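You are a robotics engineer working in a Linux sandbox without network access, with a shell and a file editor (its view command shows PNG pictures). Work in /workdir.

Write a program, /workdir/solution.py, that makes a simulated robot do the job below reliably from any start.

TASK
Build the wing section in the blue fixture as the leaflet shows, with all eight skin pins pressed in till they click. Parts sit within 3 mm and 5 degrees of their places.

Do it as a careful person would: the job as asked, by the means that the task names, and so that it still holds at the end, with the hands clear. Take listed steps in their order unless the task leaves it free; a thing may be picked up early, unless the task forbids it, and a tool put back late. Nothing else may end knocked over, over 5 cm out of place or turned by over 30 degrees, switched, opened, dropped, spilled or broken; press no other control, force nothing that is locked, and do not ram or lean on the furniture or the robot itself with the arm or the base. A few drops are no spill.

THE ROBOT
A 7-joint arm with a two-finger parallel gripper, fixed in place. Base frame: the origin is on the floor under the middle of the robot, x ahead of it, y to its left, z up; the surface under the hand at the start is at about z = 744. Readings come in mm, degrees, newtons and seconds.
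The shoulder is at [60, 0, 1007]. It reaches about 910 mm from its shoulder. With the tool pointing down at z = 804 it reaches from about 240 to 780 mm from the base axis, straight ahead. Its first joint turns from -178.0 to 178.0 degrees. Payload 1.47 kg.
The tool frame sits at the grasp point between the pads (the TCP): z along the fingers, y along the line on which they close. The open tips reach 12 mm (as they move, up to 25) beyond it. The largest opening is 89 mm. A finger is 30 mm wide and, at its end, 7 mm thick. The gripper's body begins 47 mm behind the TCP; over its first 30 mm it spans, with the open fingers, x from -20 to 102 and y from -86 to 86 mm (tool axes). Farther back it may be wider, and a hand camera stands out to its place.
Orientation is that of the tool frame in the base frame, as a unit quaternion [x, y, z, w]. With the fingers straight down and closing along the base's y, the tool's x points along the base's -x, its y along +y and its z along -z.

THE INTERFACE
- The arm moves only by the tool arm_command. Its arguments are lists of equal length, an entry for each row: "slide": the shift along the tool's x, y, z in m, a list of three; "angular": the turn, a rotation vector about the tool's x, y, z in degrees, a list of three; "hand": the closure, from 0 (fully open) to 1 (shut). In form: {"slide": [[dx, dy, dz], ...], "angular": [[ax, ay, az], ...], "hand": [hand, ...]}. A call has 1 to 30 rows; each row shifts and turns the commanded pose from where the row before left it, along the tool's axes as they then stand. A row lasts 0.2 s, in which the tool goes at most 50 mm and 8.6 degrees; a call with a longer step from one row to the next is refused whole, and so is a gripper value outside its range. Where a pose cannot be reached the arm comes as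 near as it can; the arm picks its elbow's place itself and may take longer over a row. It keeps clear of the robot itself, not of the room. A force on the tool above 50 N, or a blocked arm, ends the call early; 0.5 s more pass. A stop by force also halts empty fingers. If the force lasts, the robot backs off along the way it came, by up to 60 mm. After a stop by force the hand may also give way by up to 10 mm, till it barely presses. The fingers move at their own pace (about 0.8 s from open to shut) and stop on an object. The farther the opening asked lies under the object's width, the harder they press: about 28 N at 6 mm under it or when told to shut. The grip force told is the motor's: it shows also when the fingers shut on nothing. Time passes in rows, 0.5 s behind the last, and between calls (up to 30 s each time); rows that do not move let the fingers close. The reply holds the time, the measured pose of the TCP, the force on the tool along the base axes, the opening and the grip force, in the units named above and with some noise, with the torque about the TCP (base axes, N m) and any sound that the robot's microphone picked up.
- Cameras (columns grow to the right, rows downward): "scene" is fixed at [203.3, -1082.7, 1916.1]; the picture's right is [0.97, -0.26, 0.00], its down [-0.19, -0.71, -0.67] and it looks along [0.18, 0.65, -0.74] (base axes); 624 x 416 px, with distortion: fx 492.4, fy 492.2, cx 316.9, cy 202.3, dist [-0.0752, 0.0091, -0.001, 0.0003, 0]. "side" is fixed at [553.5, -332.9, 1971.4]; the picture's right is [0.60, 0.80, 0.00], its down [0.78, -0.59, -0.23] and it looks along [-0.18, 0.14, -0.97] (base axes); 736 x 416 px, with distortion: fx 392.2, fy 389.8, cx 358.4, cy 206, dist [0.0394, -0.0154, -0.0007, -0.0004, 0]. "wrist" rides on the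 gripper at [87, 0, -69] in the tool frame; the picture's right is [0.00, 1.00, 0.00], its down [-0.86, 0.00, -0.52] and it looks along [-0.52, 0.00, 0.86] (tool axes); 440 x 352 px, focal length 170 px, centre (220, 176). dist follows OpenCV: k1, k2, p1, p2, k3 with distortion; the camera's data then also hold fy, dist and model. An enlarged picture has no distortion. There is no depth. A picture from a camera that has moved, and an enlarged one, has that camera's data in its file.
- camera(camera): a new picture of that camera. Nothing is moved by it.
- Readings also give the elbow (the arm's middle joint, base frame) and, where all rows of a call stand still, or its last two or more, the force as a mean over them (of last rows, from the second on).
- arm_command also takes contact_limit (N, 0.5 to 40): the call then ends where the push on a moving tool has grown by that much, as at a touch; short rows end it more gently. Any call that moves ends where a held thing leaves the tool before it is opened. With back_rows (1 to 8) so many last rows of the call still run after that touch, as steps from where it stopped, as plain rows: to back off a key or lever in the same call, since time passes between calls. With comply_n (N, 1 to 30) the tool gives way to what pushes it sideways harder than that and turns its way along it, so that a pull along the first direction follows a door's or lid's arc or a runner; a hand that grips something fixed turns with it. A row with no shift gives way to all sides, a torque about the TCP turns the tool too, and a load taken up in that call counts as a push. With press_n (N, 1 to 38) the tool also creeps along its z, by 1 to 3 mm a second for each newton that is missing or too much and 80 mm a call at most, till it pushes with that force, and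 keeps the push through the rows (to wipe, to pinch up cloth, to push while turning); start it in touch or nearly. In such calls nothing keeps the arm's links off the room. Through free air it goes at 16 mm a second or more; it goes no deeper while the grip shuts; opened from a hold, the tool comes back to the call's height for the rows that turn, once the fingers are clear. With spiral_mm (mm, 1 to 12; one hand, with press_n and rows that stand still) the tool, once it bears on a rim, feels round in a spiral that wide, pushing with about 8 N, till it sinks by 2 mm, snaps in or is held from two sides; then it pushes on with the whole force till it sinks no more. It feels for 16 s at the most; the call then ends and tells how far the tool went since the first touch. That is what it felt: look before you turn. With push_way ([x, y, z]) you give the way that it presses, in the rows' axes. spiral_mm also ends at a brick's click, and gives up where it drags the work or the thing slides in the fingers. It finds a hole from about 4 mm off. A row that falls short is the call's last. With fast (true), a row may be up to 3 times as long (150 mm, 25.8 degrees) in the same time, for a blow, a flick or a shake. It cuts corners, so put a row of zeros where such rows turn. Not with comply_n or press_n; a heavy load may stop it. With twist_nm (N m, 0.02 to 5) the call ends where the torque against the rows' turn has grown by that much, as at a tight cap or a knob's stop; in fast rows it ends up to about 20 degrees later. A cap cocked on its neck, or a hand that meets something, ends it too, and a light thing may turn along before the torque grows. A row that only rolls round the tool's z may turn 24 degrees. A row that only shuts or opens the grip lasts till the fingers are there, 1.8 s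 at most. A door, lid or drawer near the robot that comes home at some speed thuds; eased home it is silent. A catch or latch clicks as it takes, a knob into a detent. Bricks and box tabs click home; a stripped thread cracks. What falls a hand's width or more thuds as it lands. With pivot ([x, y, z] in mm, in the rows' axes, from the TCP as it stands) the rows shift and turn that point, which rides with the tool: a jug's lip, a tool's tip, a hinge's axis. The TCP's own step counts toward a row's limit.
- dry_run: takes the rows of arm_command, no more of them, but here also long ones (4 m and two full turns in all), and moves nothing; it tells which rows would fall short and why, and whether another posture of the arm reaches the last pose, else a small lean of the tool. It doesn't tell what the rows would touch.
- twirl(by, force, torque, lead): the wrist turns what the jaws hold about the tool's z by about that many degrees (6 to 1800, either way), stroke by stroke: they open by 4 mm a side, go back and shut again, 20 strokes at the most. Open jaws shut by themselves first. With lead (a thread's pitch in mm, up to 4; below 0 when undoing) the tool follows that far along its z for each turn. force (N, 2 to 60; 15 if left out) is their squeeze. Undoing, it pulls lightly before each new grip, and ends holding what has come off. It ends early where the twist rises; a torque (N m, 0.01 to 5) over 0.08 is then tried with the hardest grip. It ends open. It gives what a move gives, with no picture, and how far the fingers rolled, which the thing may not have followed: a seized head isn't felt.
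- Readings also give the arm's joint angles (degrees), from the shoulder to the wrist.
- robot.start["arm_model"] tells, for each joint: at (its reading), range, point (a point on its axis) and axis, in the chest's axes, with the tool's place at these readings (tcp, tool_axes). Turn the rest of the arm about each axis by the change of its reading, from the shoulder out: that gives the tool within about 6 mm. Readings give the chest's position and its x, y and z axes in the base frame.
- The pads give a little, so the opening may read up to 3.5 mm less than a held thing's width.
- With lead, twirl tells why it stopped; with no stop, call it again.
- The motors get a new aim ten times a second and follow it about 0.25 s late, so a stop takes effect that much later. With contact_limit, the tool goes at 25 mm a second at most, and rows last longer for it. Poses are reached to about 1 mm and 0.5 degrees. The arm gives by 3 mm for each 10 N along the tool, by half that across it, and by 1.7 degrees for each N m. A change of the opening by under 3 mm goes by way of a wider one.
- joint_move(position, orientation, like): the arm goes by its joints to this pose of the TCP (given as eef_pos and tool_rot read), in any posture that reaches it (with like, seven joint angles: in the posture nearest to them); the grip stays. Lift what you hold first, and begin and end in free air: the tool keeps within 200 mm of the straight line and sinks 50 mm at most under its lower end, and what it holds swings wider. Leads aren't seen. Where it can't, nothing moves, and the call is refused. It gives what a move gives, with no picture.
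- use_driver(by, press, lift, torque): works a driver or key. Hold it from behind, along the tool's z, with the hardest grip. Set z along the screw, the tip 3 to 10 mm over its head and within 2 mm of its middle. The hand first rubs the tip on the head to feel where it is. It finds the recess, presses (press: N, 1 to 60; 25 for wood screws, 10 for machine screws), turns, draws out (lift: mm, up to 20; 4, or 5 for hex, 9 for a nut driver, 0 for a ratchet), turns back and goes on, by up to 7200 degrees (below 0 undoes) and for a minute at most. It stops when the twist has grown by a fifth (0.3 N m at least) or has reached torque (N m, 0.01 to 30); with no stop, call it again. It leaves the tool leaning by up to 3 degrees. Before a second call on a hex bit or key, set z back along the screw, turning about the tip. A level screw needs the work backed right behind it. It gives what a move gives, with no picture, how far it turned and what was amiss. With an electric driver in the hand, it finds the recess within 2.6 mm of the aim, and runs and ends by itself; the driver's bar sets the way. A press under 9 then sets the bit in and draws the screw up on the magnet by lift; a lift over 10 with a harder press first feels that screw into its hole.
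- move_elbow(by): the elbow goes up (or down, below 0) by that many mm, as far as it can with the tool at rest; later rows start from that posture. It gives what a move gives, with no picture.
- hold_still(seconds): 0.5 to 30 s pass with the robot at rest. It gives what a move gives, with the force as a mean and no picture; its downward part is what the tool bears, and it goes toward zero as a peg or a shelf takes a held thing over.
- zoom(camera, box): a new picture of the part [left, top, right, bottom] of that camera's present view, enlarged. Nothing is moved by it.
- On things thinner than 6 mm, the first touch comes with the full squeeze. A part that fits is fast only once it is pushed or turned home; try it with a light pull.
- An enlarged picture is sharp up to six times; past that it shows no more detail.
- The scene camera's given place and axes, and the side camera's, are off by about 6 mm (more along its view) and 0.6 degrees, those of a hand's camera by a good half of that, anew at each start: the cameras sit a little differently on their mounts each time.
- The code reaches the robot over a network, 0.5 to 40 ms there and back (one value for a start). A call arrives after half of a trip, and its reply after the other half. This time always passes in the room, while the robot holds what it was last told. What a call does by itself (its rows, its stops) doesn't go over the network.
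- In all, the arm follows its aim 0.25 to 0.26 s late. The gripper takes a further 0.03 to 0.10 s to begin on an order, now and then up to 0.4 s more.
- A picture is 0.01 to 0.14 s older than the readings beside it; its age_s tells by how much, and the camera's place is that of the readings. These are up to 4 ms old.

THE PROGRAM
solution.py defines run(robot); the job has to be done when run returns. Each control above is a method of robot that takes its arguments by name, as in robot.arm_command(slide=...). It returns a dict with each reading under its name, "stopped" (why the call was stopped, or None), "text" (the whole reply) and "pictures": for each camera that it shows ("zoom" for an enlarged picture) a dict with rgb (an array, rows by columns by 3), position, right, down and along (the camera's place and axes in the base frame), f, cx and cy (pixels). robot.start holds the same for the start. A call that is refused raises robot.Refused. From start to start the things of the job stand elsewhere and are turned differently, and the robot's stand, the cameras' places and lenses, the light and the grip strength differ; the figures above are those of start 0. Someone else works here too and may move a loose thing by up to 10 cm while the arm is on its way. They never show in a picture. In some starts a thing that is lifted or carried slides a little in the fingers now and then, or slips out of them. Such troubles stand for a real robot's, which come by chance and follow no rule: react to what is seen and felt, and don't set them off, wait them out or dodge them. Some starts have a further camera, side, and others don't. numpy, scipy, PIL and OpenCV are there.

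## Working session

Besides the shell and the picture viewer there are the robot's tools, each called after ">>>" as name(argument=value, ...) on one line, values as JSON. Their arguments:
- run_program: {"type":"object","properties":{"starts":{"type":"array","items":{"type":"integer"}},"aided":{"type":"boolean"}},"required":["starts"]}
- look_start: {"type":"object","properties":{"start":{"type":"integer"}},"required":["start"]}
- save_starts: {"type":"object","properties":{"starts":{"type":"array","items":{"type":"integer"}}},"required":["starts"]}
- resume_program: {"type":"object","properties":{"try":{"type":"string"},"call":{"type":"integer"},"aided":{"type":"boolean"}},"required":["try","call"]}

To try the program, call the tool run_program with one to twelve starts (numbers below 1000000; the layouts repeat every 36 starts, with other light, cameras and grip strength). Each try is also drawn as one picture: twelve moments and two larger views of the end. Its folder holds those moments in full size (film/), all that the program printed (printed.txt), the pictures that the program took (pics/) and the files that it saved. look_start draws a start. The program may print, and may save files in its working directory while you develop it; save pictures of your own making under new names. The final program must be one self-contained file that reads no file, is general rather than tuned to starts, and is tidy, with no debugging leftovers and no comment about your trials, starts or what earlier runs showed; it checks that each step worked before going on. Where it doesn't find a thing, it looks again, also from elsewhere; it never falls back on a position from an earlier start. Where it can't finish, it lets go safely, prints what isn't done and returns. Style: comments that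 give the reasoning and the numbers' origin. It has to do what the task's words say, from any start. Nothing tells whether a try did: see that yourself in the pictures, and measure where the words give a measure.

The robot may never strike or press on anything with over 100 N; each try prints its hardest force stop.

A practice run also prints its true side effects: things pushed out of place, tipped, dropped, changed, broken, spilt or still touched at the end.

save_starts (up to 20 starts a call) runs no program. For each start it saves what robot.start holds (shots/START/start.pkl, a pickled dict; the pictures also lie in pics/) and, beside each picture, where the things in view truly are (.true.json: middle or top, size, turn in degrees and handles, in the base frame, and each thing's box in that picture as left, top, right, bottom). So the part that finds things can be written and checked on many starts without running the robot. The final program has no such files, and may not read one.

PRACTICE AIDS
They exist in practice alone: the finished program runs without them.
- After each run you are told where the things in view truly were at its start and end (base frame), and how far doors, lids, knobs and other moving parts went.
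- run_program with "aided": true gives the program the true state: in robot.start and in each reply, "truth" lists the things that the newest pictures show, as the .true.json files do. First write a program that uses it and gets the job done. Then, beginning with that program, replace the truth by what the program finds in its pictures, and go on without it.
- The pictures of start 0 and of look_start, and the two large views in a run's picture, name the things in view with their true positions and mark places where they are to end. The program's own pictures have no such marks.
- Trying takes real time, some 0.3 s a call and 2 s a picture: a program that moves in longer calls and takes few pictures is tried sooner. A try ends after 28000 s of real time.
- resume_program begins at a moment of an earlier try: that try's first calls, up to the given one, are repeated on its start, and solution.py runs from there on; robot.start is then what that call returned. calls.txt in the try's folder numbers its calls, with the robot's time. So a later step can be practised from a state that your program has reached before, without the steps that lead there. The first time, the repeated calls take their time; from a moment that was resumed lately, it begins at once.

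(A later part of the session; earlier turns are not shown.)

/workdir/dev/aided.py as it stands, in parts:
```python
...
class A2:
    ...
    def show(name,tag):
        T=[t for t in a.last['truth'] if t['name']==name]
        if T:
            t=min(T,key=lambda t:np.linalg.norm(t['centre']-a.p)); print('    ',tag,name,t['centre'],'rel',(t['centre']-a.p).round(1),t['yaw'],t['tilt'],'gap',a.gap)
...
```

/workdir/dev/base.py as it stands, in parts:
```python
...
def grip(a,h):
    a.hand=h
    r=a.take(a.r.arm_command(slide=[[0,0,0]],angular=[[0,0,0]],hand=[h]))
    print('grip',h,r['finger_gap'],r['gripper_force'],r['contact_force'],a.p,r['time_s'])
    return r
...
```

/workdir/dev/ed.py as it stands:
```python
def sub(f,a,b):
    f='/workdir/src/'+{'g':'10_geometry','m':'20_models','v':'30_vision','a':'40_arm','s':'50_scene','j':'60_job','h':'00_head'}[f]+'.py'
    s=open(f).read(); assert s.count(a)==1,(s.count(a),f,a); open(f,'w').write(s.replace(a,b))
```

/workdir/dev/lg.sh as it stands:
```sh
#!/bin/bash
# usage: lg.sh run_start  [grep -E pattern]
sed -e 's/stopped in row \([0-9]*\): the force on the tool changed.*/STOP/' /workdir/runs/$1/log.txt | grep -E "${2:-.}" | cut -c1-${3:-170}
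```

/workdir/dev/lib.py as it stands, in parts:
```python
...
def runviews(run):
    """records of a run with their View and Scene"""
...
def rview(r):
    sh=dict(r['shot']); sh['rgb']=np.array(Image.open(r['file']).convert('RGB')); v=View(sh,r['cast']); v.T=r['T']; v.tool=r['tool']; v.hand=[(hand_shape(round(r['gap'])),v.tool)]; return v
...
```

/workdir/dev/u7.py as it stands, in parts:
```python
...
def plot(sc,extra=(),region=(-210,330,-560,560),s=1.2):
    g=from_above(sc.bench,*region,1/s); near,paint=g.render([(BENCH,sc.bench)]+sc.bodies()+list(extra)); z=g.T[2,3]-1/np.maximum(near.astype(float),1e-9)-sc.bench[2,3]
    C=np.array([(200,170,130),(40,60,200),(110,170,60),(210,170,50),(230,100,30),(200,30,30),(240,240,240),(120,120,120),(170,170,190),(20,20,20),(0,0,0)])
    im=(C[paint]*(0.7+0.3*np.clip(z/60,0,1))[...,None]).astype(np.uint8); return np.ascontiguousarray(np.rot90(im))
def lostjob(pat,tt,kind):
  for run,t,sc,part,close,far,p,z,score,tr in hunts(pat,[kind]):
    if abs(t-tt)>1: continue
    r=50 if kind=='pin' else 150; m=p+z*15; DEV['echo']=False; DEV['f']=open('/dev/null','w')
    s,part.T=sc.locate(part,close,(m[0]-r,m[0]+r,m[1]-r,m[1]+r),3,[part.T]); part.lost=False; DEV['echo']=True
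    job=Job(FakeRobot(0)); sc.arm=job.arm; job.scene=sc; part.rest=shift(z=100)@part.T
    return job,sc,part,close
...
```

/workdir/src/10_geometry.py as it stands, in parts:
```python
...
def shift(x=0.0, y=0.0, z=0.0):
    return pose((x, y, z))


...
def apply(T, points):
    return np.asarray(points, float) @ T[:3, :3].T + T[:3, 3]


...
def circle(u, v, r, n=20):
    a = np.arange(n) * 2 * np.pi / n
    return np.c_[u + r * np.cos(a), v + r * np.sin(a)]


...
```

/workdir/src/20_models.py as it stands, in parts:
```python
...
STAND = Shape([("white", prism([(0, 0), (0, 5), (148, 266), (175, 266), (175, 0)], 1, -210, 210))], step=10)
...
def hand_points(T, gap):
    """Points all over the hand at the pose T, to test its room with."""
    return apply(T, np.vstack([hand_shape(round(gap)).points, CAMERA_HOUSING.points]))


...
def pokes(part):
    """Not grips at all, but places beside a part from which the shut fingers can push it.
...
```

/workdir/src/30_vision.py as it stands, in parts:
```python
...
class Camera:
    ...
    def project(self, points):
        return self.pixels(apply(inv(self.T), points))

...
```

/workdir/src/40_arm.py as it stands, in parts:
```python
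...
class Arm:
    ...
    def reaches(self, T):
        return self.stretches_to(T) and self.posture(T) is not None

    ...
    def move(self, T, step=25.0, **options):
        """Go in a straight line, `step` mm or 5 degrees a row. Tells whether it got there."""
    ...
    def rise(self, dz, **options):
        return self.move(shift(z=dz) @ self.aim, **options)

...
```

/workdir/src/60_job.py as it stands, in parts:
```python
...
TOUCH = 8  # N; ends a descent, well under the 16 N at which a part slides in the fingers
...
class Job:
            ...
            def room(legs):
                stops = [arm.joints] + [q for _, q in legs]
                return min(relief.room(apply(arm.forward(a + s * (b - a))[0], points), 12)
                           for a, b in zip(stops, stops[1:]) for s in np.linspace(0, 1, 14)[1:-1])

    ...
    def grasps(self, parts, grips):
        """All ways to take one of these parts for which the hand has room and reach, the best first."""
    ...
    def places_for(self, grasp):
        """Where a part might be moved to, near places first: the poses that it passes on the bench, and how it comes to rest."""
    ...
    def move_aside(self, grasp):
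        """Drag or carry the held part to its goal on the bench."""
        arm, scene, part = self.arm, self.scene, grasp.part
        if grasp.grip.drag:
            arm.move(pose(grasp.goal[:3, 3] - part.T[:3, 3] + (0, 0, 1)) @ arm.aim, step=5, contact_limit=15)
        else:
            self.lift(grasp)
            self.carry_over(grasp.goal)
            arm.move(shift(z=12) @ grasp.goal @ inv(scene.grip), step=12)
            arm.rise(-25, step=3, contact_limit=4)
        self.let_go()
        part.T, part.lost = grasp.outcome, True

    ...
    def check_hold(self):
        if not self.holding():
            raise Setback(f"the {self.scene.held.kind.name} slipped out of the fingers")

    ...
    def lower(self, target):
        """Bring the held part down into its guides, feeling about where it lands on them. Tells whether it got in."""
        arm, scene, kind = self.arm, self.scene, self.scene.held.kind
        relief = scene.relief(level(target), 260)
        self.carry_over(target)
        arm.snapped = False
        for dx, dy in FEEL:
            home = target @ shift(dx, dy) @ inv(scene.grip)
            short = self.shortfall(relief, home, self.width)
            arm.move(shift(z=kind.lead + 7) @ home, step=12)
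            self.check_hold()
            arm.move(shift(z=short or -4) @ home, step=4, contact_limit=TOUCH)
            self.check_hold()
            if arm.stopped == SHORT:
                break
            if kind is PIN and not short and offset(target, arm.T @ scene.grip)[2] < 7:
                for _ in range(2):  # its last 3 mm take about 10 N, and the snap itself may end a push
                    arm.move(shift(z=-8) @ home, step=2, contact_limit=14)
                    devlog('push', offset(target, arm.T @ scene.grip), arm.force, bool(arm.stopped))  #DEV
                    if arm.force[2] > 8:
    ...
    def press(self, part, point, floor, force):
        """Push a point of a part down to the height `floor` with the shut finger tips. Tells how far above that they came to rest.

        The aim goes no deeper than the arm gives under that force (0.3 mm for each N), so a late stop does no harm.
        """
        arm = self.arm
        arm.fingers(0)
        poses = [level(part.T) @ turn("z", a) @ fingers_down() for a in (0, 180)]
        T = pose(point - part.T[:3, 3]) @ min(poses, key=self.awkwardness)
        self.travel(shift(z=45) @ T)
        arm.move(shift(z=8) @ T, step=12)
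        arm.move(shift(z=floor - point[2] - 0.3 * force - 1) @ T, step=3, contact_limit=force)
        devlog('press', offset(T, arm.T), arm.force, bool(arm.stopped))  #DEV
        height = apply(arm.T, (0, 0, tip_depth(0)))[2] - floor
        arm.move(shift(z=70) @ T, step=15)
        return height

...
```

>>> run_program(starts=[401,414,415,413,396,397,400,403,405,407], aided=true)

```text
start 401: the program ran to its end; ended at 242 s after 201 calls; force stops 0; side effects: none; picture: runs/032_start401/film.png
truly, at the start (base frame, mm): wing rib middle [552.0, 388.0, 773.0], turned -90.0 degrees; wing rib middle [552.0, 354.0, 773.0], turned -90.0 degrees; wing rib middle [552.0, 320.0, 773.0], turned -90.0 degrees; wing rib middle [552.0, 286.0, 773.0], turned -90.0 degrees; wing rib middle [552.0, 252.0, 773.0], turned -90.0 degrees; wing spar middle [570.0, -141.0, 758.0], turned 0.0 degrees; stringer middle [548.0, 421.0, 746.0], turned 2.0 degrees; wing spar middle [494.0, -191.0, 758.0], turned -174.0 degrees; stringer middle [688.0, 507.0, 746.0], turned 176.0 degrees; skin panel middle [523.0, -304.0, 754.0], turned -1.0 degrees; skin pin middle [424.0, -402.0, 771.0], turned 0.0 degrees; skin pin middle [460.0, -402.0, 771.0], turned 0.0 degrees; skin pin middle [496.0, -402.0, 771.0], turned 0.0 degrees; skin pin middle [532.0, -402.0, 771.0], turned 0.0 degrees; skin pin middle [568.0, -402.0, 771.0], turned 0.0 degrees; skin pin middle [604.0, -402.0, 771.0], turned 0.0 degrees
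truly, at the end (base frame, mm): wing rib middle [562.0, 151.0, 777.0], turned -90.0 degrees; wing rib middle [562.0, 103.0, 777.0], turned -90.0 degrees; wing rib middle [562.0, 55.0, 777.0], turned -90.0 degrees; wing rib middle [562.0, 7.0, 777.0], turned -90.0 degrees; wing rib middle [562.0, -41.0, 777.0], turned -90.0 degrees; wing spar middle [490.0, 56.0, 784.0], turned 90.0 degrees; stringer middle [548.0, 421.0, 746.0], turned 2.0 degrees; wing spar middle [610.0, 55.0, 784.0], turned -90.0 degrees; stringer middle [688.0, 507.0, 746.0], turned 176.0 degrees; skin panel middle [523.0, -304.0, 754.0], turned -1.0 degrees; skin pin middle [424.0, -402.0, 771.0], turned 0.0 degrees; skin pin middle [460.0, -402.0, 771.0], turned 0.0 degrees; skin pin middle [496.0, -402.0, 771.0], turned 0.0 degrees; skin pin middle [532.0, -402.0, 771.0], turned 0.0 degrees; skin pin middle [568.0, -402.0, 771.0], turned 0.0 degrees; skin pin middle [604.0, -402.0, 771.0], turned 0.0 degrees
Trying again: the spar slipped out of the fingers
Not in place: 2 x stringer, 1 x skin, 8 x pin

start 414: the program ran to its end; ended at 342 s after 263 calls; force stops 0; side effects: none; picture: runs/032_start414/film.png
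truly, at the start (base frame, mm): wing rib middle [402.0, 338.0, 773.0], turned -90.0 degrees; wing rib middle [402.0, 304.0, 773.0], turned -90.0 degrees; wing rib middle [402.0, 270.0, 773.0], turned -90.0 degrees; wing rib middle [402.0, 236.0, 773.0], turned -90.0 degrees; wing rib middle [402.0, 202.0, 773.0], turned -90.0 degrees; wing spar middle [368.0, -171.0, 758.0], turned 7.0 degrees; stringer middle [446.0, 402.0, 746.0], turned -4.0 degrees; wing spar middle [418.0, -240.0, 758.0], turned 0.0 degrees; stringer middle [504.0, 478.0, 746.0], turned -19.0 degrees; skin panel middle [404.0, -351.0, 754.0], turned -3.0 degrees; skin pin middle [274.0, -452.0, 771.0], turned 0.0 degrees; skin pin middle [310.0, -452.0, 771.0], turned 0.0 degrees; skin pin middle [346.0, -452.0, 771.0], turned 0.0 degrees; skin pin middle [382.0, -452.0, 771.0], turned 0.0 degrees; skin pin middle [418.0, -452.0, 771.0], turned 0.0 degrees; skin pin middle [454.0, -452.0, 771.0], turned 0.0 degrees
truly, at the end (base frame, mm): wing rib middle [413.0, 101.0, 777.0], turned -90.0 degrees; wing rib middle [413.0, 53.0, 777.0], turned -90.0 degrees; wing rib middle [413.0, 5.0, 777.0], turned -90.0 degrees; wing rib middle [413.0, -43.0, 777.0], turned -90.0 degrees; wing rib middle [413.0, -91.0, 777.0], turned -90.0 degrees; wing spar middle [460.0, 5.0, 784.0], turned -90.0 degrees; stringer middle [446.0, 402.0, 746.0], turned -4.0 degrees; wing spar middle [340.0, 6.0, 784.0], turned 90.0 degrees; stringer middle [504.0, 478.0, 746.0], turned -19.0 degrees; skin panel middle [404.0, -351.0, 754.0], turned -3.0 degrees; skin pin middle [274.0, -452.0, 771.0], turned 0.0 degrees; skin pin middle [310.0, -452.0, 771.0], turned 0.0 degrees; skin pin middle [346.0, -452.0,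 771.0], turned 0.0 degrees; skin pin middle [382.0, -452.0, 771.0], turned 0.0 degrees; skin pin middle [418.0, -452.0, 771.0], turned 0.0 degrees; skin pin middle [454.0, -452.0, 771.0], turned 0.0 degrees
Trying again: the spar slipped out of the fingers
Not in place: 2 x stringer, 1 x skin, 8 x pin

start 415: the program ran to its end; ended at 382 s after 301 calls; force stops 0; side effects: none; picture: runs/032_start415/film.png
truly, at the start (base frame, mm): wing rib middle [452.0, 388.0, 773.0], turned -90.0 degrees; wing rib middle [452.0, 354.0, 773.0], turned -90.0 degrees; wing rib middle [452.0, 320.0, 773.0], turned -90.0 degrees; wing rib middle [452.0, 286.0, 773.0], turned -90.0 degrees; wing rib middle [454.0, 252.0, 773.0], turned -90.0 degrees; wing spar middle [509.0, -113.0, 758.0], turned 3.0 degrees; stringer middle [506.0, 425.0, 746.0], turned 0.0 degrees; wing spar middle [472.0, -166.0, 758.0], turned -3.0 degrees; stringer middle [462.0, 525.0, 746.0], turned -7.0 degrees; skin panel middle [432.0, -289.0, 754.0], turned -5.0 degrees; skin pin middle [324.0, -402.0, 771.0], turned 0.0 degrees; skin pin middle [360.0, -402.0, 771.0], turned 0.0 degrees; skin pin middle [396.0, -402.0, 771.0], turned 0.0 degrees; skin pin middle [432.0, -402.0, 771.0], turned 0.0 degrees; skin pin middle [468.0, -402.0, 771.0], turned 0.0 degrees; skin pin middle [504.0, -402.0, 771.0], turned 0.0 degrees
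truly, at the end (base frame, mm): wing rib middle [462.0, 151.0, 777.0], turned -90.0 degrees; wing rib middle [462.0, 103.0, 777.0], turned -90.0 degrees; wing rib middle [462.0, 55.0, 777.0], turned -90.0 degrees; wing rib middle [462.0, 7.0, 777.0], turned -90.0 degrees; wing rib middle [462.0, -41.0, 777.0], turned -90.0 degrees; wing spar middle [510.0, 55.0, 784.0], turned 90.0 degrees; stringer middle [506.0, 425.0, 746.0], turned 0.0 degrees; wing spar middle [390.0, 55.0, 784.0], turned 90.0 degrees; stringer middle [462.0, 525.0, 746.0], turned -7.0 degrees; skin panel middle [432.0, -289.0, 754.0], turned -5.0 degrees; skin pin middle [324.0, -402.0, 771.0], turned 0.0 degrees; skin pin middle [360.0, -402.0, 771.0], turned 0.0 degrees; skin pin middle [396.0, -402.0, 771.0], turned 0.0 degrees; skin pin middle [432.0, -402.0, 771.0], turned 0.0 degrees; skin pin middle [468.0, -402.0, 771.0], turned 0.0 degrees; skin pin middle [504.0, -402.0, 771.0], turned 0.0 degrees
Trying again: the spar slipped out of the fingers
Trying again: the spar does not sit in its place
Not in place: 2 x stringer, 1 x skin, 8 x pin

start 413: the program ran to its end; ended at 452 s after 336 calls; force stops 0; side effects: none; picture: runs/032_start413/film.png
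truly, at the start (base frame, mm): wing rib middle [223.0, 559.0, 773.0], turned -45.0 degrees; wing rib middle [247.0, 535.0, 773.0], turned -45.0 degrees; wing rib middle [271.0, 511.0, 773.0], turned -45.0 degrees; wing rib middle [295.0, 487.0, 773.0], turned -45.0 degrees; wing rib middle [319.0, 463.0, 773.0], turned -45.0 degrees; wing spar middle [604.0, 193.0, 758.0], turned 43.0 degrees; stringer middle [114.0, 706.0, 746.0], turned 34.0 degrees; wing spar middle [622.0, 156.0, 758.0], turned 45.0 degrees; stringer middle [202.0, 620.0, 746.0], turned 33.0 degrees; skin panel middle [711.0, 101.0, 754.0], turned -139.0 degrees; skin pin middle [690.0, -91.0, 771.0], turned 45.0 degrees; skin pin middle [716.0, -65.0, 771.0], turned 45.0 degrees; skin pin middle [741.0, -40.0, 771.0], turned 45.0 degrees; skin pin middle [767.0, -14.0, 771.0], turned 45.0 degrees; skin pin middle [792.0, 11.0, 771.0], turned 45.0 degrees; skin pin middle [817.0, 37.0, 771.0], turned 45.0 degrees
truly, at the end (base frame, mm): wing rib middle [431.0, 365.0, 777.0], turned -45.0 degrees; wing rib middle [465.0, 331.0, 777.0], turned -45.0 degrees; wing rib middle [499.0, 297.0, 777.0], turned -45.0 degrees; wing rib middle [397.0, 399.0, 777.0], turned -45.0 degrees; wing rib middle [533.0, 263.0, 777.0], turned -45.0 degrees; wing spar middle [414.0, 280.0, 784.0], turned 135.0 degrees; stringer middle [114.0, 706.0, 746.0], turned 34.0 degrees; wing spar middle [499.0, 365.0, 784.0], turned -45.0 degrees; stringer middle [202.0, 620.0, 746.0], turned 33.0 degrees; skin panel middle [652.0, 23.0, 754.0], turned -141.0 degrees; skin pin middle [690.0, -91.0, 771.0], turned 45.0 degrees; skin pin middle [716.0, -65.0, 771.0], turned 45.0 degrees; skin pin middle [741.0, -40.0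, 771.0], turned 45.0 degrees; skin pin middle [767.0, -14.0, 771.0], turned 45.0 degrees; skin pin middle [792.0, 11.0, 771.0], turned 45.0 degrees; skin pin middle [817.0, 37.0, 771.0], turned 45.0 degrees
Trying again: the rib slipped out of the fingers
Trying again: the spar slipped out of the fingers
Not in place: 2 x stringer, 1 x skin, 8 x pin

start 396: the program ran to its end; ended at 558 s after 416 calls; force stops 1, the hardest at 50 N; side effects: none; picture: runs/032_start396/film.png
truly, at the start (base frame, mm): wing rib middle [402.0, 238.0, 773.0], turned -90.0 degrees; wing rib middle [402.0, 204.0, 773.0], turned -90.0 degrees; wing rib middle [402.0, 170.0, 773.0], turned -90.0 degrees; wing rib middle [402.0, 136.0, 773.0], turned -90.0 degrees; wing rib middle [402.0, 102.0, 773.0], turned -90.0 degrees; wing spar middle [416.0, -267.0, 758.0], turned -4.0 degrees; stringer middle [349.0, 287.0, 746.0], turned 4.0 degrees; wing spar middle [413.0, -314.0, 758.0], turned 0.0 degrees; stringer middle [516.0, 391.0, 746.0], turned 27.0 degrees; skin panel middle [615.0, -452.0, 754.0], turned 1.0 degrees; skin pin middle [274.0, -552.0, 771.0], turned 0.0 degrees; skin pin middle [310.0, -552.0, 771.0], turned 0.0 degrees; skin pin middle [346.0, -552.0, 771.0], turned 0.0 degrees; skin pin middle [382.0, -552.0, 771.0], turned 0.0 degrees; skin pin middle [418.0, -552.0, 771.0], turned 0.0 degrees; skin pin middle [454.0, -552.0, 771.0], turned 0.0 degrees
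truly, at the end (base frame, mm): wing rib middle [412.0, 1.0, 777.0], turned -90.0 degrees; wing rib middle [412.0, -47.0, 777.0], turned -90.0 degrees; wing rib middle [413.0, -95.0, 777.0], turned -90.0 degrees; wing rib middle [413.0, -143.0, 777.0], turned -90.0 degrees; wing rib middle [413.0, -191.0, 777.0], turned -90.0 degrees; wing spar middle [340.0, -95.0, 784.0], turned -90.0 degrees; stringer middle [349.0, 287.0, 746.0], turned 4.0 degrees; wing spar middle [460.0, -95.0, 784.0], turned -90.0 degrees; stringer middle [516.0, 391.0, 746.0], turned 27.0 degrees; skin panel middle [615.0, -452.0, 754.0], turned 1.0 degrees; skin pin middle [274.0, -552.0, 771.0], turned 0.0 degrees; skin pin middle [310.0, -552.0, 771.0], turned 0.0 degrees; skin pin middle [346.0, -552.0, 771.0], turned 0.0 degrees; skin pin middle [382.0, -552.0, 771.0], turned 0.0 degrees; skin pin middle [418.0, -552.0, 771.0], turned 0.0 degrees; skin pin middle [454.0, -552.0, 771.0], turned 0.0 degrees
Trying again: the rib slipped out of the fingers
Trying again: the spar slipped out of the fingers
Trying again: the fingers met something on the way down to a spar
Trying again: stopped on the way: the held thing left the tool; the commanded pose is now the measured one
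Not in place: 2 x stringer, 1 x skin, 8 x pin

start 397: the program ran to its end; ended at 220 s after 183 calls; force stops 0; side effects: none; picture: runs/032_start397/film.png
truly, at the start (base frame, mm): wing rib middle [116.0, 594.0, 773.0], turned -45.0 degrees; wing rib middle [140.0, 570.0, 773.0], turned -45.0 degrees; wing rib middle [165.0, 546.0, 773.0], turned -45.0 degrees; wing rib middle [189.0, 522.0, 773.0], turned -45.0 degrees; wing rib middle [213.0, 498.0, 773.0], turned -45.0 degrees; wing spar middle [512.0, 272.0, 758.0], turned 52.0 degrees; stringer middle [117.0, 669.0, 746.0], turned 52.0 degrees; wing spar middle [338.0, 175.0, 758.0], turned -40.0 degrees; stringer middle [39.0, 710.0, 746.0], turned 47.0 degrees; skin panel middle [607.0, 149.0, 754.0], turned 44.0 degrees; skin pin middle [584.0, -55.0, 771.0], turned 45.0 degrees; skin pin middle [610.0, -30.0, 771.0], turned 45.0 degrees; skin pin middle [635.0, -4.0, 771.0], turned 45.0 degrees; skin pin middle [660.0, 21.0, 771.0], turned 45.0 degrees; skin pin middle [686.0, 47.0, 771.0], turned 45.0 degrees; skin pin middle [711.0, 72.0, 771.0], turned 45.0 degrees
truly, at the end (base frame, mm): wing rib middle [291.0, 434.0, 777.0], turned -45.0 degrees; wing rib middle [325.0, 400.0, 777.0], turned -45.0 degrees; wing rib middle [359.0, 366.0, 777.0], turned -45.0 degrees; wing rib middle [393.0, 332.0, 777.0], turned -45.0 degrees; wing rib middle [427.0, 298.0, 777.0], turned -45.0 degrees; wing spar middle [308.0, 315.0, 784.0], turned 135.0 degrees; stringer middle [117.0, 669.0, 746.0], turned 52.0 degrees; wing spar middle [393.0, 399.0, 784.0], turned -45.0 degrees; stringer middle [39.0, 710.0, 746.0], turned 47.0 degrees; skin panel middle [607.0,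 149.0, 754.0], turned 44.0 degrees; skin pin middle [584.0, -55.0, 771.0], turned 45.0 degrees; skin pin middle [610.0, -30.0, 771.0], turned 45.0 degrees; skin pin middle [635.0, -4.0, 771.0], turned 45.0 degrees; skin pin middle [660.0, 21.0, 771.0], turned 45.0 degrees; skin pin middle [686.0, 47.0, 771.0], turned 45.0 degrees; skin pin middle [711.0, 72.0, 771.0], turned 45.0 degrees
Trying again: the spar slipped out of the fingers
Not in place: 2 x stringer, 1 x skin, 8 x pin

start 400: the program ran to its end; ended at 297 s after 238 calls; force stops 0; side effects: none; picture: runs/032_start400/film.png
truly, at the start (base frame, mm): wing rib middle [116.0, 665.0, 773.0], turned -45.0 degrees; wing rib middle [140.0, 641.0, 773.0], turned -45.0 degrees; wing rib middle [165.0, 617.0, 773.0], turned -45.0 degrees; wing rib middle [189.0, 593.0, 773.0], turned -45.0 degrees; wing rib middle [213.0, 569.0, 773.0], turned -45.0 degrees; wing spar middle [494.0, 324.0, 758.0], turned 42.0 degrees; stringer middle [-2.0, 748.0, 746.0], turned -129.0 degrees; wing spar middle [484.0, 235.0, 758.0], turned 38.0 degrees; stringer middle [37.0, 685.0, 746.0], turned 32.0 degrees; skin panel middle [578.0, 159.0, 754.0], turned 47.0 degrees; skin pin middle [584.0, 15.0, 771.0], turned 45.0 degrees; skin pin middle [610.0, 41.0, 771.0], turned 45.0 degrees; skin pin middle [635.0, 66.0, 771.0], turned 45.0 degrees; skin pin middle [660.0, 92.0, 771.0], turned 45.0 degrees; skin pin middle [686.0, 117.0, 771.0], turned 45.0 degrees; skin pin middle [711.0, 143.0, 771.0], turned 45.0 degrees
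truly, at the end (base frame, mm): wing rib middle [291.0, 504.0, 777.0], turned -45.0 degrees; wing rib middle [325.0, 470.0, 777.0], turned -45.0 degrees; wing rib middle [359.0, 436.0, 777.0], turned -45.0 degrees; wing rib middle [393.0, 402.0, 777.0], turned -45.0 degrees; wing rib middle [427.0, 368.0, 777.0], turned -45.0 degrees; wing spar middle [308.0, 384.0, 784.0], turned 135.0 degrees; stringer middle [-2.0, 748.0, 746.0], turned -129.0 degrees; wing spar middle [392.0, 470.0, 784.0], turned 135.0 degrees; stringer middle [37.0, 685.0, 746.0], turned 32.0 degrees; skin panel middle [578.0, 159.0, 754.0], turned 47.0 degrees; skin pin middle [584.0, 15.0, 771.0], turned 45.0 degrees; skin pin middle [610.0, 41.0, 771.0], turned 45.0 degrees; skin pin middle [635.0, 66.0, 771.0], turned 45.0 degrees; skin pin middle [660.0, 92.0, 771.0], turned 45.0 degrees; skin pin middle [686.0, 117.0, 771.0], turned 45.0 degrees; skin pin middle [711.0, 143.0, 771.0], turned 45.0 degrees
Trying again: the spar slipped out of the fingers
Not in place: 2 x stringer, 1 x skin, 8 x pin

start 403: the program ran to its end; ended at 400 s after 291 calls; force stops 0; side effects: none; picture: runs/032_start403/film.png
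truly, at the start (base frame, mm): wing rib middle [452.0, 388.0, 773.0], turned -90.0 degrees; wing rib middle [452.0, 354.0, 773.0], turned -90.0 degrees; wing rib middle [452.0, 320.0, 773.0], turned -90.0 degrees; wing rib middle [452.0, 286.0, 773.0], turned -90.0 degrees; wing rib middle [452.0, 252.0, 773.0], turned -90.0 degrees; wing spar middle [422.0, -127.0, 758.0], turned 7.0 degrees; stringer middle [443.0, 466.0, 746.0], turned 180.0 degrees; wing spar middle [453.0, -177.0, 758.0], turned 0.0 degrees; stringer middle [407.0, 545.0, 746.0], turned -172.0 degrees; skin panel middle [581.0, -277.0, 754.0], turned -177.0 degrees; skin pin middle [324.0, -402.0, 771.0], turned 0.0 degrees; skin pin middle [360.0, -402.0, 771.0], turned 0.0 degrees; skin pin middle [396.0, -402.0, 771.0], turned 0.0 degrees; skin pin middle [432.0, -402.0, 771.0], turned 0.0 degrees; skin pin middle [468.0, -402.0, 771.0], turned 0.0 degrees; skin pin middle [504.0, -402.0, 771.0], turned 0.0 degrees
truly, at the end (base frame, mm): wing rib middle [462.0, 151.0, 777.0], turned -90.0 degrees; wing rib middle [462.0, 103.0, 777.0], turned -90.0 degrees; wing rib middle [462.0, 55.0, 777.0], turned -90.0 degrees; wing rib middle [462.0, 7.0, 777.0], turned -90.0 degrees; wing rib middle [462.0, -41.0, 777.0], turned -90.0 degrees; wing spar middle [390.0, 54.0, 784.0], turned 90.0 degrees; stringer middle [443.0, 466.0, 746.0], turned 180.0 degrees; wing spar middle [510.0, 55.0, 784.0], turned 90.0 degrees; stringer middle [407.0, 545.0, 746.0], turned -172.0 degrees; skin panel middle [581.0, -277.0, 754.0], turned -177.0 degrees; skin pin middle [324.0, -402.0, 771.0], turned 0.0 degrees; skin pin middle [360.0, -402.0, 771.0], turned 0.0 degrees; skin pin middle [396.0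, -402.0, 771.0], turned 0.0 degrees; skin pin middle [432.0, -402.0, 771.0], turned 0.0 degrees; skin pin middle [468.0, -402.0, 771.0], turned 0.0 degrees; skin pin middle [504.0, -402.0, 771.0], turned 0.0 degrees
Trying again: the spar slipped out of the fingers
Not in place: 2 x stringer, 1 x skin, 8 x pin

start 405: the program ran to its end; ended at 397 s after 292 calls; force stops 0; side effects: none; picture: runs/032_start405/film.png
truly, at the start (base frame, mm): wing rib middle [452.0, 388.0, 773.0], turned -90.0 degrees; wing rib middle [452.0, 354.0, 773.0], turned -90.0 degrees; wing rib middle [452.0, 320.0, 773.0], turned -90.0 degrees; wing rib middle [452.0, 286.0, 773.0], turned -90.0 degrees; wing rib middle [452.0, 252.0, 773.0], turned -90.0 degrees; wing spar middle [463.0, -116.0, 758.0], turned 3.0 degrees; stringer middle [454.0, 539.0, 746.0], turned 2.0 degrees; wing spar middle [504.0, -166.0, 758.0], turned -1.0 degrees; stringer middle [465.0, 467.0, 746.0], turned -15.0 degrees; skin panel middle [482.0, -292.0, 754.0], turned 5.0 degrees; skin pin middle [324.0, -402.0, 771.0], turned 0.0 degrees; skin pin middle [360.0, -402.0, 771.0], turned 0.0 degrees; skin pin middle [396.0, -402.0, 771.0], turned 0.0 degrees; skin pin middle [432.0, -402.0, 771.0], turned 0.0 degrees; skin pin middle [468.0, -402.0, 771.0], turned 0.0 degrees; skin pin middle [504.0, -402.0, 771.0], turned 0.0 degrees
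truly, at the end (base frame, mm): wing rib middle [462.0, 151.0, 777.0], turned -90.0 degrees; wing rib middle [463.0, 103.0, 777.0], turned -90.0 degrees; wing rib middle [462.0, 55.0, 777.0], turned -90.0 degrees; wing rib middle [462.0, 7.0, 777.0], turned -90.0 degrees; wing rib middle [463.0, -41.0, 777.0], turned -90.0 degrees; wing spar middle [390.0, 55.0, 784.0], turned 90.0 degrees; stringer middle [454.0, 539.0, 746.0], turned 2.0 degrees; wing spar middle [510.0, 55.0, 784.0], turned 90.0 degrees; stringer middle [465.0, 467.0, 746.0], turned -15.0 degrees; skin panel middle [482.0, -292.0, 754.0], turned 5.0 degrees; skin pin middle [324.0, -402.0, 771.0], turned 0.0 degrees; skin pin middle [360.0, -402.0, 771.0], turned 0.0 degrees; skin pin middle [396.0, -402.0, 771.0], turned 0.0 degrees; skin pin middle [432.0, -402.0, 771.0], turned 0.0 degrees; skin pin middle [468.0, -402.0, 771.0], turned 0.0 degrees; skin pin middle [504.0, -402.0, 771.0], turned 0.0 degrees
Trying again: the spar slipped out of the fingers
Trying again: the spar slipped out of the fingers
Not in place: 2 x stringer, 1 x skin, 8 x pin

start 407: the program ran to its end; ended at 282 s after 207 calls; force stops 0; side effects: none; picture: runs/032_start407/film.png
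truly, at the start (base frame, mm): wing rib middle [187.0, 524.0, 773.0], turned -45.0 degrees; wing rib middle [211.0, 500.0, 773.0], turned -45.0 degrees; wing rib middle [235.0, 475.0, 773.0], turned -45.0 degrees; wing rib middle [259.0, 451.0, 773.0], turned -45.0 degrees; wing rib middle [283.0, 427.0, 773.0], turned -45.0 degrees; wing spar middle [563.0, 181.0, 758.0], turned 51.0 degrees; stringer middle [84.0, 606.0, 746.0], turned -135.0 degrees; wing spar middle [558.0, 98.0, 758.0], turned 43.0 degrees; stringer middle [202.0, 655.0, 746.0], turned 52.0 degrees; skin panel middle [664.0, 47.0, 754.0], turned 41.0 degrees; skin pin middle [655.0, -126.0, 771.0], turned 45.0 degrees; skin pin middle [680.0, -101.0, 771.0], turned 45.0 degrees; skin pin middle [706.0, -75.0, 771.0], turned 45.0 degrees; skin pin middle [731.0, -50.0, 771.0], turned 45.0 degrees; skin pin middle [757.0, -24.0, 771.0], turned 45.0 degrees; skin pin middle [782.0, 1.0, 771.0], turned 45.0 degrees
truly, at the end (base frame, mm): wing rib middle [362.0, 363.0, 777.0], turned -45.0 degrees; wing rib middle [396.0, 329.0, 777.0], turned -45.0 degrees; wing rib middle [430.0, 295.0, 777.0], turned -45.0 degrees; wing rib middle [464.0, 261.0, 777.0], turned -45.0 degrees; wing rib middle [498.0, 227.0, 777.0], turned -45.0 degrees; wing spar middle [464.0, 329.0, 784.0], turned -45.0 degrees; stringer middle [84.0, 606.0, 746.0], turned -135.0 degrees; wing spar middle [547.0, 361.0, 756.0], turned -45.0 degrees; stringer middle [202.0, 655.0, 746.0], turned 52.0 degrees; skin panel middle [664.0, 47.0, 754.0], turned 41.0 degrees; skin pin middle [655.0, -126.0, 771.0], turned 45.0 degrees; skin pin middle [680.0, -101.0, 771.0], turned 45.0 degrees; skin pin middle [706.0, -75.0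, 771.0], turned 45.0 degrees; skin pin middle [731.0, -50.0, 771.0], turned 45.0 degrees; skin pin middle [757.0, -24.0, 771.0], turned 45.0 degrees; skin pin middle [782.0, 1.0, 771.0], turned 45.0 degrees
Trying again: the spar slipped out of the fingers
Stopping: there is no way to take the next spar
Traceback (most recent call last):
  File "solution.py", line 1937, in run
    job.build()
    ~~~~~~~~~^^
  File "solution.py", line 1913, in build
    self.fit_in(kind, self.open_seats(kind)[0])
    ~~~~~~~~~~~^^^^^^^^^^^^^^^^^^^^^^^^^^^^^^^^
  File "solution.py", line 1870, in fit_in
    grasp = self.approach(kind, seat)
  File "solution.py", line 1619, in approach
    grasp = self.choose(wanted, seat)
  File "solution.py", line 1607, in choose
    raise GiveUp(f"there is no way to take the next {kind.name}")
<run_path>.GiveUp: there is no way to take the next spar
Not in place: 1 x spar, 2 x stringer, 1 x skin, 8 x pin
```

```bash
cd /workdir; export OMP_NUM_THREADS=1 OPENBLAS_NUM_THREADS=1; for k in 396 407 415; do echo == $k; dev/lg.sh 032_start$k "DROP|hunt|ASIDE|STAND|SETBACK|plan spar|force" 200; done; cat > dev/v9.py <<'E'
exec(open('dev/v6.py').read().rsplit("if __name__",1)[0])
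R=runviews('032_start407'); job,sc,part,close=lostjob('032_start407',float(sys.argv[1]),'spar'); F=inv(sc.fixture)
print(apply(F,part.T[:3,3]),(F@part.T)[:3,:3],apply(F,sc.stand[:3,3]))
relief=sc.relief(sc.bench,700,[part]); P=apply(part.T,SPAR.shape.points); r=np.array([relief.room(q[None],0) for q in P]); print(r.min(),apply(F,P[r.argmin()]))
print([(g.grip.T[:3,3].round(),g.grip.drag) for g in job.grasps([part],SPAR.handles+SPAR.grips)])
for g in list(job.grasps([part],pokes(part))):
    T=part.T@g.grip.T; print(apply(F,T[:3,3]).round(),(F@T)[:3,2].round(1),g.grip.way)
    hp=hand_points(g.grip.T,0)
    for path,out in job.places_for(g):
        if len(path)!=60: continue
        a=[relief.room(apply(S,SPAR.shape.points),0) for S in path]; b=[relief.room(apply(S,hp),0) for S in path]
        print('    part free for',next((i*5 for i,x in enumerate(a) if x<-1),'all'),np.round(a[:8],1),'hand',next((i*5 for i,x in enumerate(b) if x<-1),'all'),job.arm.reaches(path[-1]@g.grip.T))
show([plot(sc,s=.6),close[1].rgb.astype(np.uint8)],2)
E
python3 dev/v9.py $(grep "hunt spar" runs/032_start407/log.txt | tail -1 | cut -d' ' -f1)
```

```text
== 396
92.2  TEXT 'stopped in row 6: the force on the tool passed its limit at 50 N the readings are from after the stop ; the commanded pose is now the measured one' 
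93.2 SETBACK the rib slipped out of the fingers
116.3 hunt rib 0.16 -0.33 0.18 0. 0. 1  0.89
175.8 plan spar 13. -220. -12  grip 24. 0. 35  z 0. -0. -1  w 14 roll 0 slant 0 open 28 cost 0.57
202.1 plan spar 16. -172. -12  grip -36. -0. 44  z 0. 0. -1  w 14 roll 0 slant 0 open 28 cost 1.87
221.2 DROP tail
225.6 SETBACK the spar slipped out of the fingers
251.8 hunt spar 178.82 25.34 -4.95 -1. 0.01 0. 0.83
251.8 ASIDE spar 179. 25. -5  grip 134. -23. 18  z -0.4 0.9 -0. w 36 roll 0 slant 25 open 41 cost 15.52 drag 180. 125. -5  
297.5 hunt spar 179.46 125.45 -4.95 -1. 0.01 0. 0.83
297.5 ASIDE spar 179. 125. -5  grip 48. -18. 18  z 0. 1. -0  w 36 roll 0 slant 0 open 50 cost 4.40 carry -0. 159. 16  
315.0 SETBACK the fingers met something on the way down to a spar
336.4 hunt spar 190.89 207.21 -4.95 -1. 0.02 -0. 0.85
336.4 ASIDE spar 191. 207. -5  grip 24. 18. 18  z 0. -1. -0  w 36 roll 0 slant 0 open 41 cost 4.90 carry -30. 159. 16  
381.0 hunt spar -29.8 161.93 -12. 0. -0. 1  0.93
381.0 plan spar -30. 162. -12  grip 72. 0. 44  z 0. -0. -1  w 14 roll 0 slant 0 open 28 cost 4.96
400.2 SETBACK stopped on the way: the held thing left the tool; the commanded pose is now the measured one
422.1 hunt spar 5.7 81.42 56.96 -0.97 -0.22 0.02 0.88
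422.1 ASIDE spar 6. 81. 57  grip -0. -18. 18  z 0. 1. 0  w 36 roll 0 slant 1 open 50 cost 0.49 carry 165. -37. -5  
474.7 hunt spar 164.66 -37.56 -4.95 1. -0.02 -0. 0.87
474.7 ASIDE spar 165. -38. -5  grip -24. 18. 18  z 0. -1. -0  w 36 roll 0 slant 0 open 50 cost 4.37 carry 30. 159. 16  
518.6 hunt spar 30.5 160.98 -12. 0. 0. 1  0.91
518.6 plan spar 31. 161. -12  grip -24. -0. 44  z 0. 0. -1  w 14 roll 0 slant 0 open 19 cost 4.81
== 407
154.7 plan spar -36. -230. -12  grip 24. 0. 35  z 0. -0. -1  w 14 roll 0 slant 0 open 28 cost 0.52
173.1 DROP tail
178.3 SETBACK the spar slipped out of the fingers
208.3 hunt spar 155.88 -36.13 -6.47 -0.57 -0.56 0.6 0.87
208.3 plan spar 26. -175. -12  grip 24. 0. 44  z 0. -0. -1  w 14 roll 0 slant 0 open 24 cost 1.91
273.1 hunt spar 156.52 -35.69 -6.13 -0.56 -0.56 0.61 0.87
== 415
150.7 plan spar 22. -221. -12  grip -24. -0. 35  z 0. 0. -1  w 14 roll 0 slant 0 open 28 cost 0.46
168.2 DROP tail
172.6 SETBACK the spar slipped out of the fingers
196.2 hunt spar 188.31 -31.7 -4.95 -1. -0.01 0. 0.83
196.2 ASIDE spar 188. -32. -5  grip 24. -18. 18  z 0. 1. -0  w 36 roll 0 slant 0 open 43 cost 2.93 carry 30. 159. 17  
248.3 hunt spar 30.05 160.32 -12. 0. -0. 1  0.90
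248.3 plan spar 59. -168. -12  grip 24. 0. 44  z 0. -0. -1  w 14 roll 0 slant 0 open 28 cost 1.35
274.2 plan spar 30. 160. -12  grip 72. 0. 44  z 0. -0. -1  w 14 roll 0 slant 0 open 28 cost 4.25
331.3 SETBACK the spar does not sit in its place
349.3 hunt spar -62.45 -7.07 32.01 0.07 0. 1. 0.89
349.3 plan spar -62. -7. 32  grip 28. 0. 46  z -0.2 -0. -1. w 14 roll 0 slant 11 open 28 cost 3.01
[156.52 -35.69  -6.13] [[ 0.   -0.61 -0.8 ]
 [ 1.    0.    0.  ]
 [-0.   -0.8   0.61]] [195.47 115.63  -9.8 ]
-32.47416440635891 [160.71 -91.59  -0.48]
[(array([-123.,   -0.,   58.]), True), (array([-123.,    0.,   58.]), True)]
[ 154. -177.   14.] [-0. -0. -1.] 134.86928322363778
    part free for 0 [-31.6 -32.  -32.5 -31.6 -32.  -32.  -32.5 -31. ] hand 20 True
    part free for 0 [-31.6 -32.  -30.8 -29.8 -30.3 -30.3 -29.  -27.6] hand 20 True
    part free for 0 [-31.6 -33.7 -34.2 -34.6 -36.3 -35.4 -35.9 -34.5] hand 20 True
    part free for 0 [-31.6 -30.3 -29.1 -26.4 -26.9 -24.3 -23.  -22.1] hand 25 True
    part free for 0 [-34.6 -35.4 -35.9 -38.  -40.2 -39.3 -41.4 -40.9] hand 20 True
[ 144. -177.   14.] [-0. -0. -1.] 134.86928322363778
    part free for 0 [-31.6 -32.  -32.5 -31.6 -32.  -32.  -32.5 -31. ] hand 15 True
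    part free for 0 [-31.6 -32.  -30.8 -29.8 -30.3 -30.3 -29.  -27.6] hand 15 True
    part free for 0 [-31.6 -33.7 -34.2 -34.6 -36.3 -35.4 -35.9 -34.5] hand 15 True
    part free for 0 [-31.6 -30.3 -29.1 -26.4 -26.9 -24.3 -23.  -22.1] hand 10 True
    part free for 0 [-34.6 -35.4 -35.9 -38.  -40.2 -39.3 -41.4 -40.9] hand 15 True
[ 133. -177.   14.] [-0. -0. -1.] 134.86928322363778
    part free for 0 [-31.6 -32.  -32.5 -31.6 -32.  -32.  -32.5 -31. ] hand 10 False
    part free for 0 [-31.6 -32.  -30.8 -29.8 -30.3 -30.3 -29.  -27.6] hand 10 False
    part free for 0 [-31.6 -33.7 -34.2 -34.6 -36.3 -35.4 -35.9 -34.5] hand 10 False
    part free for 0 [-31.6 -30.3 -29.1 -26.4 -26.9 -24.3 -23.  -22.1] hand 10 False
    part free for 0 [-34.6 -35.4 -35.9 -38.  -40.2 -39.3 -41.4 -40.9] hand 10 False
[ 143. -177.   14.] [-0. -0. -1.] 134.86928322363778
    part free for 0 [-31.6 -32.  -32.5 -31.6 -32.  -32.  -32.5 -31. ] hand 15 False
    part free for 0 [-31.6 -32.  -30.8 -29.8 -30.3 -30.3 -29.  -27.6] hand 15 False
    part free for 0 [-31.6 -33.7 -34.2 -34.6 -36.3 -35.4 -35.9 -34.5] hand 15 False
    part free for 0 [-31.6 -30.3 -29.1 -26.4 -26.9 -24.3 -23.  -22.1] hand 10 False
    part free for 0 [-34.6 -35.4 -35.9 -38.  -40.2 -39.3 -41.4 -40.9] hand 15 False
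[145. 105.  18.] [ 0.3 -0.  -0.9] -45.130716776362185
    part free for 0 [-29.7 -32.  -32.  -31.6 -31.6 -32.5 -32.  -31.6] hand 100 True
    part free for 0 [-30.9 -33.1 -33.7 -34.6 -35.9 -35.9 -35.5 -36.4] hand 80 True
    part free for 0 [-29.2 -31.4 -30.3 -29.9 -30.8 -30.8 -28.6 -28.2] hand 75 True
    part free for 0 [-30.9 -34.9 -35.4 -38.1 -39.3 -40.2 -41.5 -42.7] hand 65 True
    part free for 0 [-29.2 -29.7 -28.6 -26.5 -27.4 -25.2 -23.1 -23.1] hand 25 True
[ 145. -177.   18.] [ 0.3 -0.  -0.9] 134.86928322363778
    part free for 0 [-31.6 -32.  -32.5 -31.6 -32.  -32.  -32.5 -31. ] hand 40 True
    part free for 0 [-31.6 -32.  -30.8 -29.8 -30.3 -30.3 -29.  -27.6] hand 40 True
    part free for 0 [-31.6 -33.7 -34.2 -34.6 -36.3 -35.4 -35.9 -34.5] hand 40 True
    part free for 0 [-31.6 -30.3 -29.1 -26.4 -26.9 -24.3 -23.  -22.1] hand 25 True
    part free for 0 [-34.6 -35.4 -35.9 -38.  -40.2 -39.3 -41.4 -40.9] hand 40 True
[ 135. -177.   18.] [ 0.3 -0.  -0.9] 134.86928322363778
    part free for 0 [-31.6 -32.  -32.5 -31.6 -32.  -32.  -32.5 -31. ] hand 10 True
    part free for 0 [-31.6 -32.  -30.8 -29.8 -30.3 -30.3 -29.  -27.6] hand 10 True
    part free for 0 [-31.6 -33.7 -34.2 -34.6 -36.3 -35.4 -35.9 -34.5] hand 10 True
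    part free for 0 [-31.6 -30.3 -29.1 -26.4 -26.9 -24.3 -23.  -22.1] hand 10 True
    part free for 0 [-34.6 -35.4 -35.9 -38.  -40.2 -39.3 -41.4 -40.9] hand 15 True
[ 137. -177.   19.] [ 0.6 -0.  -0.8] 134.86928322363778
    part free for 0 [-31.6 -32.  -32.5 -31.6 -32.  -32.  -32.5 -31. ] hand 20 True
    part free for 0 [-31.6 -32.  -30.8 -29.8 -30.3 -30.3 -29.  -27.6] hand 15 True
    part free for 0 [-31.6 -33.7 -34.2 -34.6 -36.3 -35.4 -35.9 -34.5] hand 70 True
    part free for 0 [-31.6 -30.3 -29.1 -26.4 -26.9 -24.3 -23.  -22.1] hand 15 True
    part free for 0 [-34.6 -35.4 -35.9 -38.  -40.2 -39.3 -41.4 -40.9] hand 65 True
[ 127. -177.   19.] [ 0.6 -0.  -0.8] 134.86928322363778
    part free for 0 [-31.6 -32.  -32.5 -31.6 -32.  -32.  -32.5 -31. ] hand 15 True
    part free for 0 [-31.6 -32.  -30.8 -29.8 -30.3 -30.3 -29.  -27.6] hand 15 True
    part free for 0 [-31.6 -33.7 -34.2 -34.6 -36.3 -35.4 -35.9 -34.5] hand 15 True
    part free for 0 [-31.6 -30.3 -29.1 -26.4 -26.9 -24.3 -23.  -22.1] hand 15 True
    part free for 0 [-34.6 -35.4 -35.9 -38.  -40.2 -39.3 -41.4 -40.9] hand 15 False
```

View /workdir/pics/s1.png

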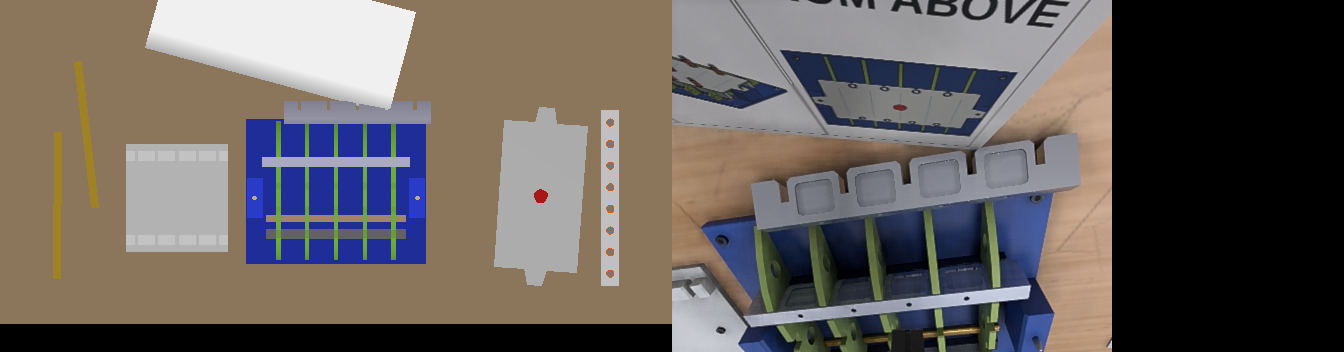

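```bash
cd /workdir; dev/lg.sh 032_start396 "." 230 | awk '$1>72 && $1<96' ; awk '$0 ~ /^ *[0-9]+/' runs/032_start396/calls.txt | sed -n 62,84p | cut -c1-260; grep -h "search white" runs/032_start407/log.txt | head -3
```

```text
77.5 seated rib 0.15 -0.48 -0.04 0. 0.12 0.18 0.92
77.5  truth-est 1.55 0.45 0.09 -90.00 0
77.5 plan rib -10. 265. -4  grip 25. 0. 49  z 0. -0. -1  w 6 roll 0 slant 0 open 20 cost 0.13
80.9 hover rib 0.19 -0.69 0.02 -0.65 0.01 0.09 0.92
80.9  truth-est 0.75 0.34 0.31 -90.00 0
85.9 grasped 5.90 0.8 1.2 0.3 -0.27 0. 0.57 0. -0.07 -0. 
85.9 hold 0.07 0.17 -0.07 0.01 -0.08 0. 0.83
85.9  truth-est 0.69 0.47 0.12 -90.00 0
90.0 hold 0.2 -0.11 -0.13 0.05 0.04 -0.02 0.86
90.0  truth-est 1. 0.27 -0.36 -90.00 0
92.2  TEXT 'stopped in row 6: the force on the tool passed its limit at 50 N the readings are from after the stop ; the commanded pose is now the measured one' 
93.2 SETBACK the rib slipped out of the fingers
62 77.5 s joint_move
63 77.6 s zoom
64 79.2 s joint_move
65 80.9 s arm_command
66 80.9 s zoom
67 81.9 s arm_command
68 84.8 s arm_command
69 85.9 s arm_command
70 86.0 s zoom
71 87.1 s arm_command
72 88.3 s arm_command
73 90.0 s joint_move
74 90.0 s zoom
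75 92.2 s arm_command
76 93.2 s arm_command
77 94.1 s arm_command
78 95.4 s arm_command
79 96.5 s arm_command
80 97.5 s arm_command
81 99.2 s joint_move
82 99.2 s zoom
83 101.2 s joint_move
84 101.2 s zoom
13.8 search white 0.91, 196, 116, -12 , 0.54, 256, 334, -12 , 0.31, 364, 131, -12 , 0.18, 289, 323, -12  
25.9 search white 0.81, -0, -457, -12 , 0.36, -11, -392, -12 , 0.35, 39, -289, -12 , 0.21, 30, -180, -12  
25.9 search white 0.98, 3, -341, -12 , 0.37, -60, -258, -12 , 0.24, 134, -386, -12  
```

```bash
cd /workdir; export OMP_NUM_THREADS=1 OPENBLAS_NUM_THREADS=1; python3 - <<'E'
exec(open('dev/ed.py').read())
sub('j','''            arm.move(shift(z=kind.lead + 7) @ home, step=12)
            self.check_hold()
''','''            arm.move(shift(z=kind.lead + 7) @ home, step=12, contact_limit=TOUCH)  # it may slip and stand in the fingers' way
            self.check_hold()
''')
sub('j','arm.move(shift(z=12) @ grasp.goal @ inv(scene.grip), step=12)\n            arm.rise(-25, step=3, contact_limit=4)',
 'if arm.move(shift(z=12) @ grasp.goal @ inv(scene.grip), step=12, contact_limit=TOUCH):\n                arm.rise(-25, step=3, contact_limit=4)')
sub('j','arm.move(shift(z=8) @ T, step=12)\n','arm.move(shift(z=8) @ T, step=12, contact_limit=TOUCH)\n')
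E
cat > dev/v10.py <<'E'
exec(open('dev/v6.py').read().rsplit("if __name__",1)[0])
R=runviews('032_start407'); job,sc,part,close=lostjob('032_start407',273.1,'spar'); ims=[]
V=close[:3]+[rview(r) for r in R[1:9:2] if 1][1:4]
for v in V:
    im=cv2.resize(v.rgb.astype(np.uint8),None,fx=1.2,fy=1.2)
    for uv in v.project(apply(sc.stand,STAND.points)):
        if abs(uv).max()<2000: cv2.circle(im,tuple((uv*1.2).astype(int)),1,(255,0,0),-1)
    ims.append(im)
show(ims,3)
E
python3 dev/v10.py
```

```text
(no output)
```

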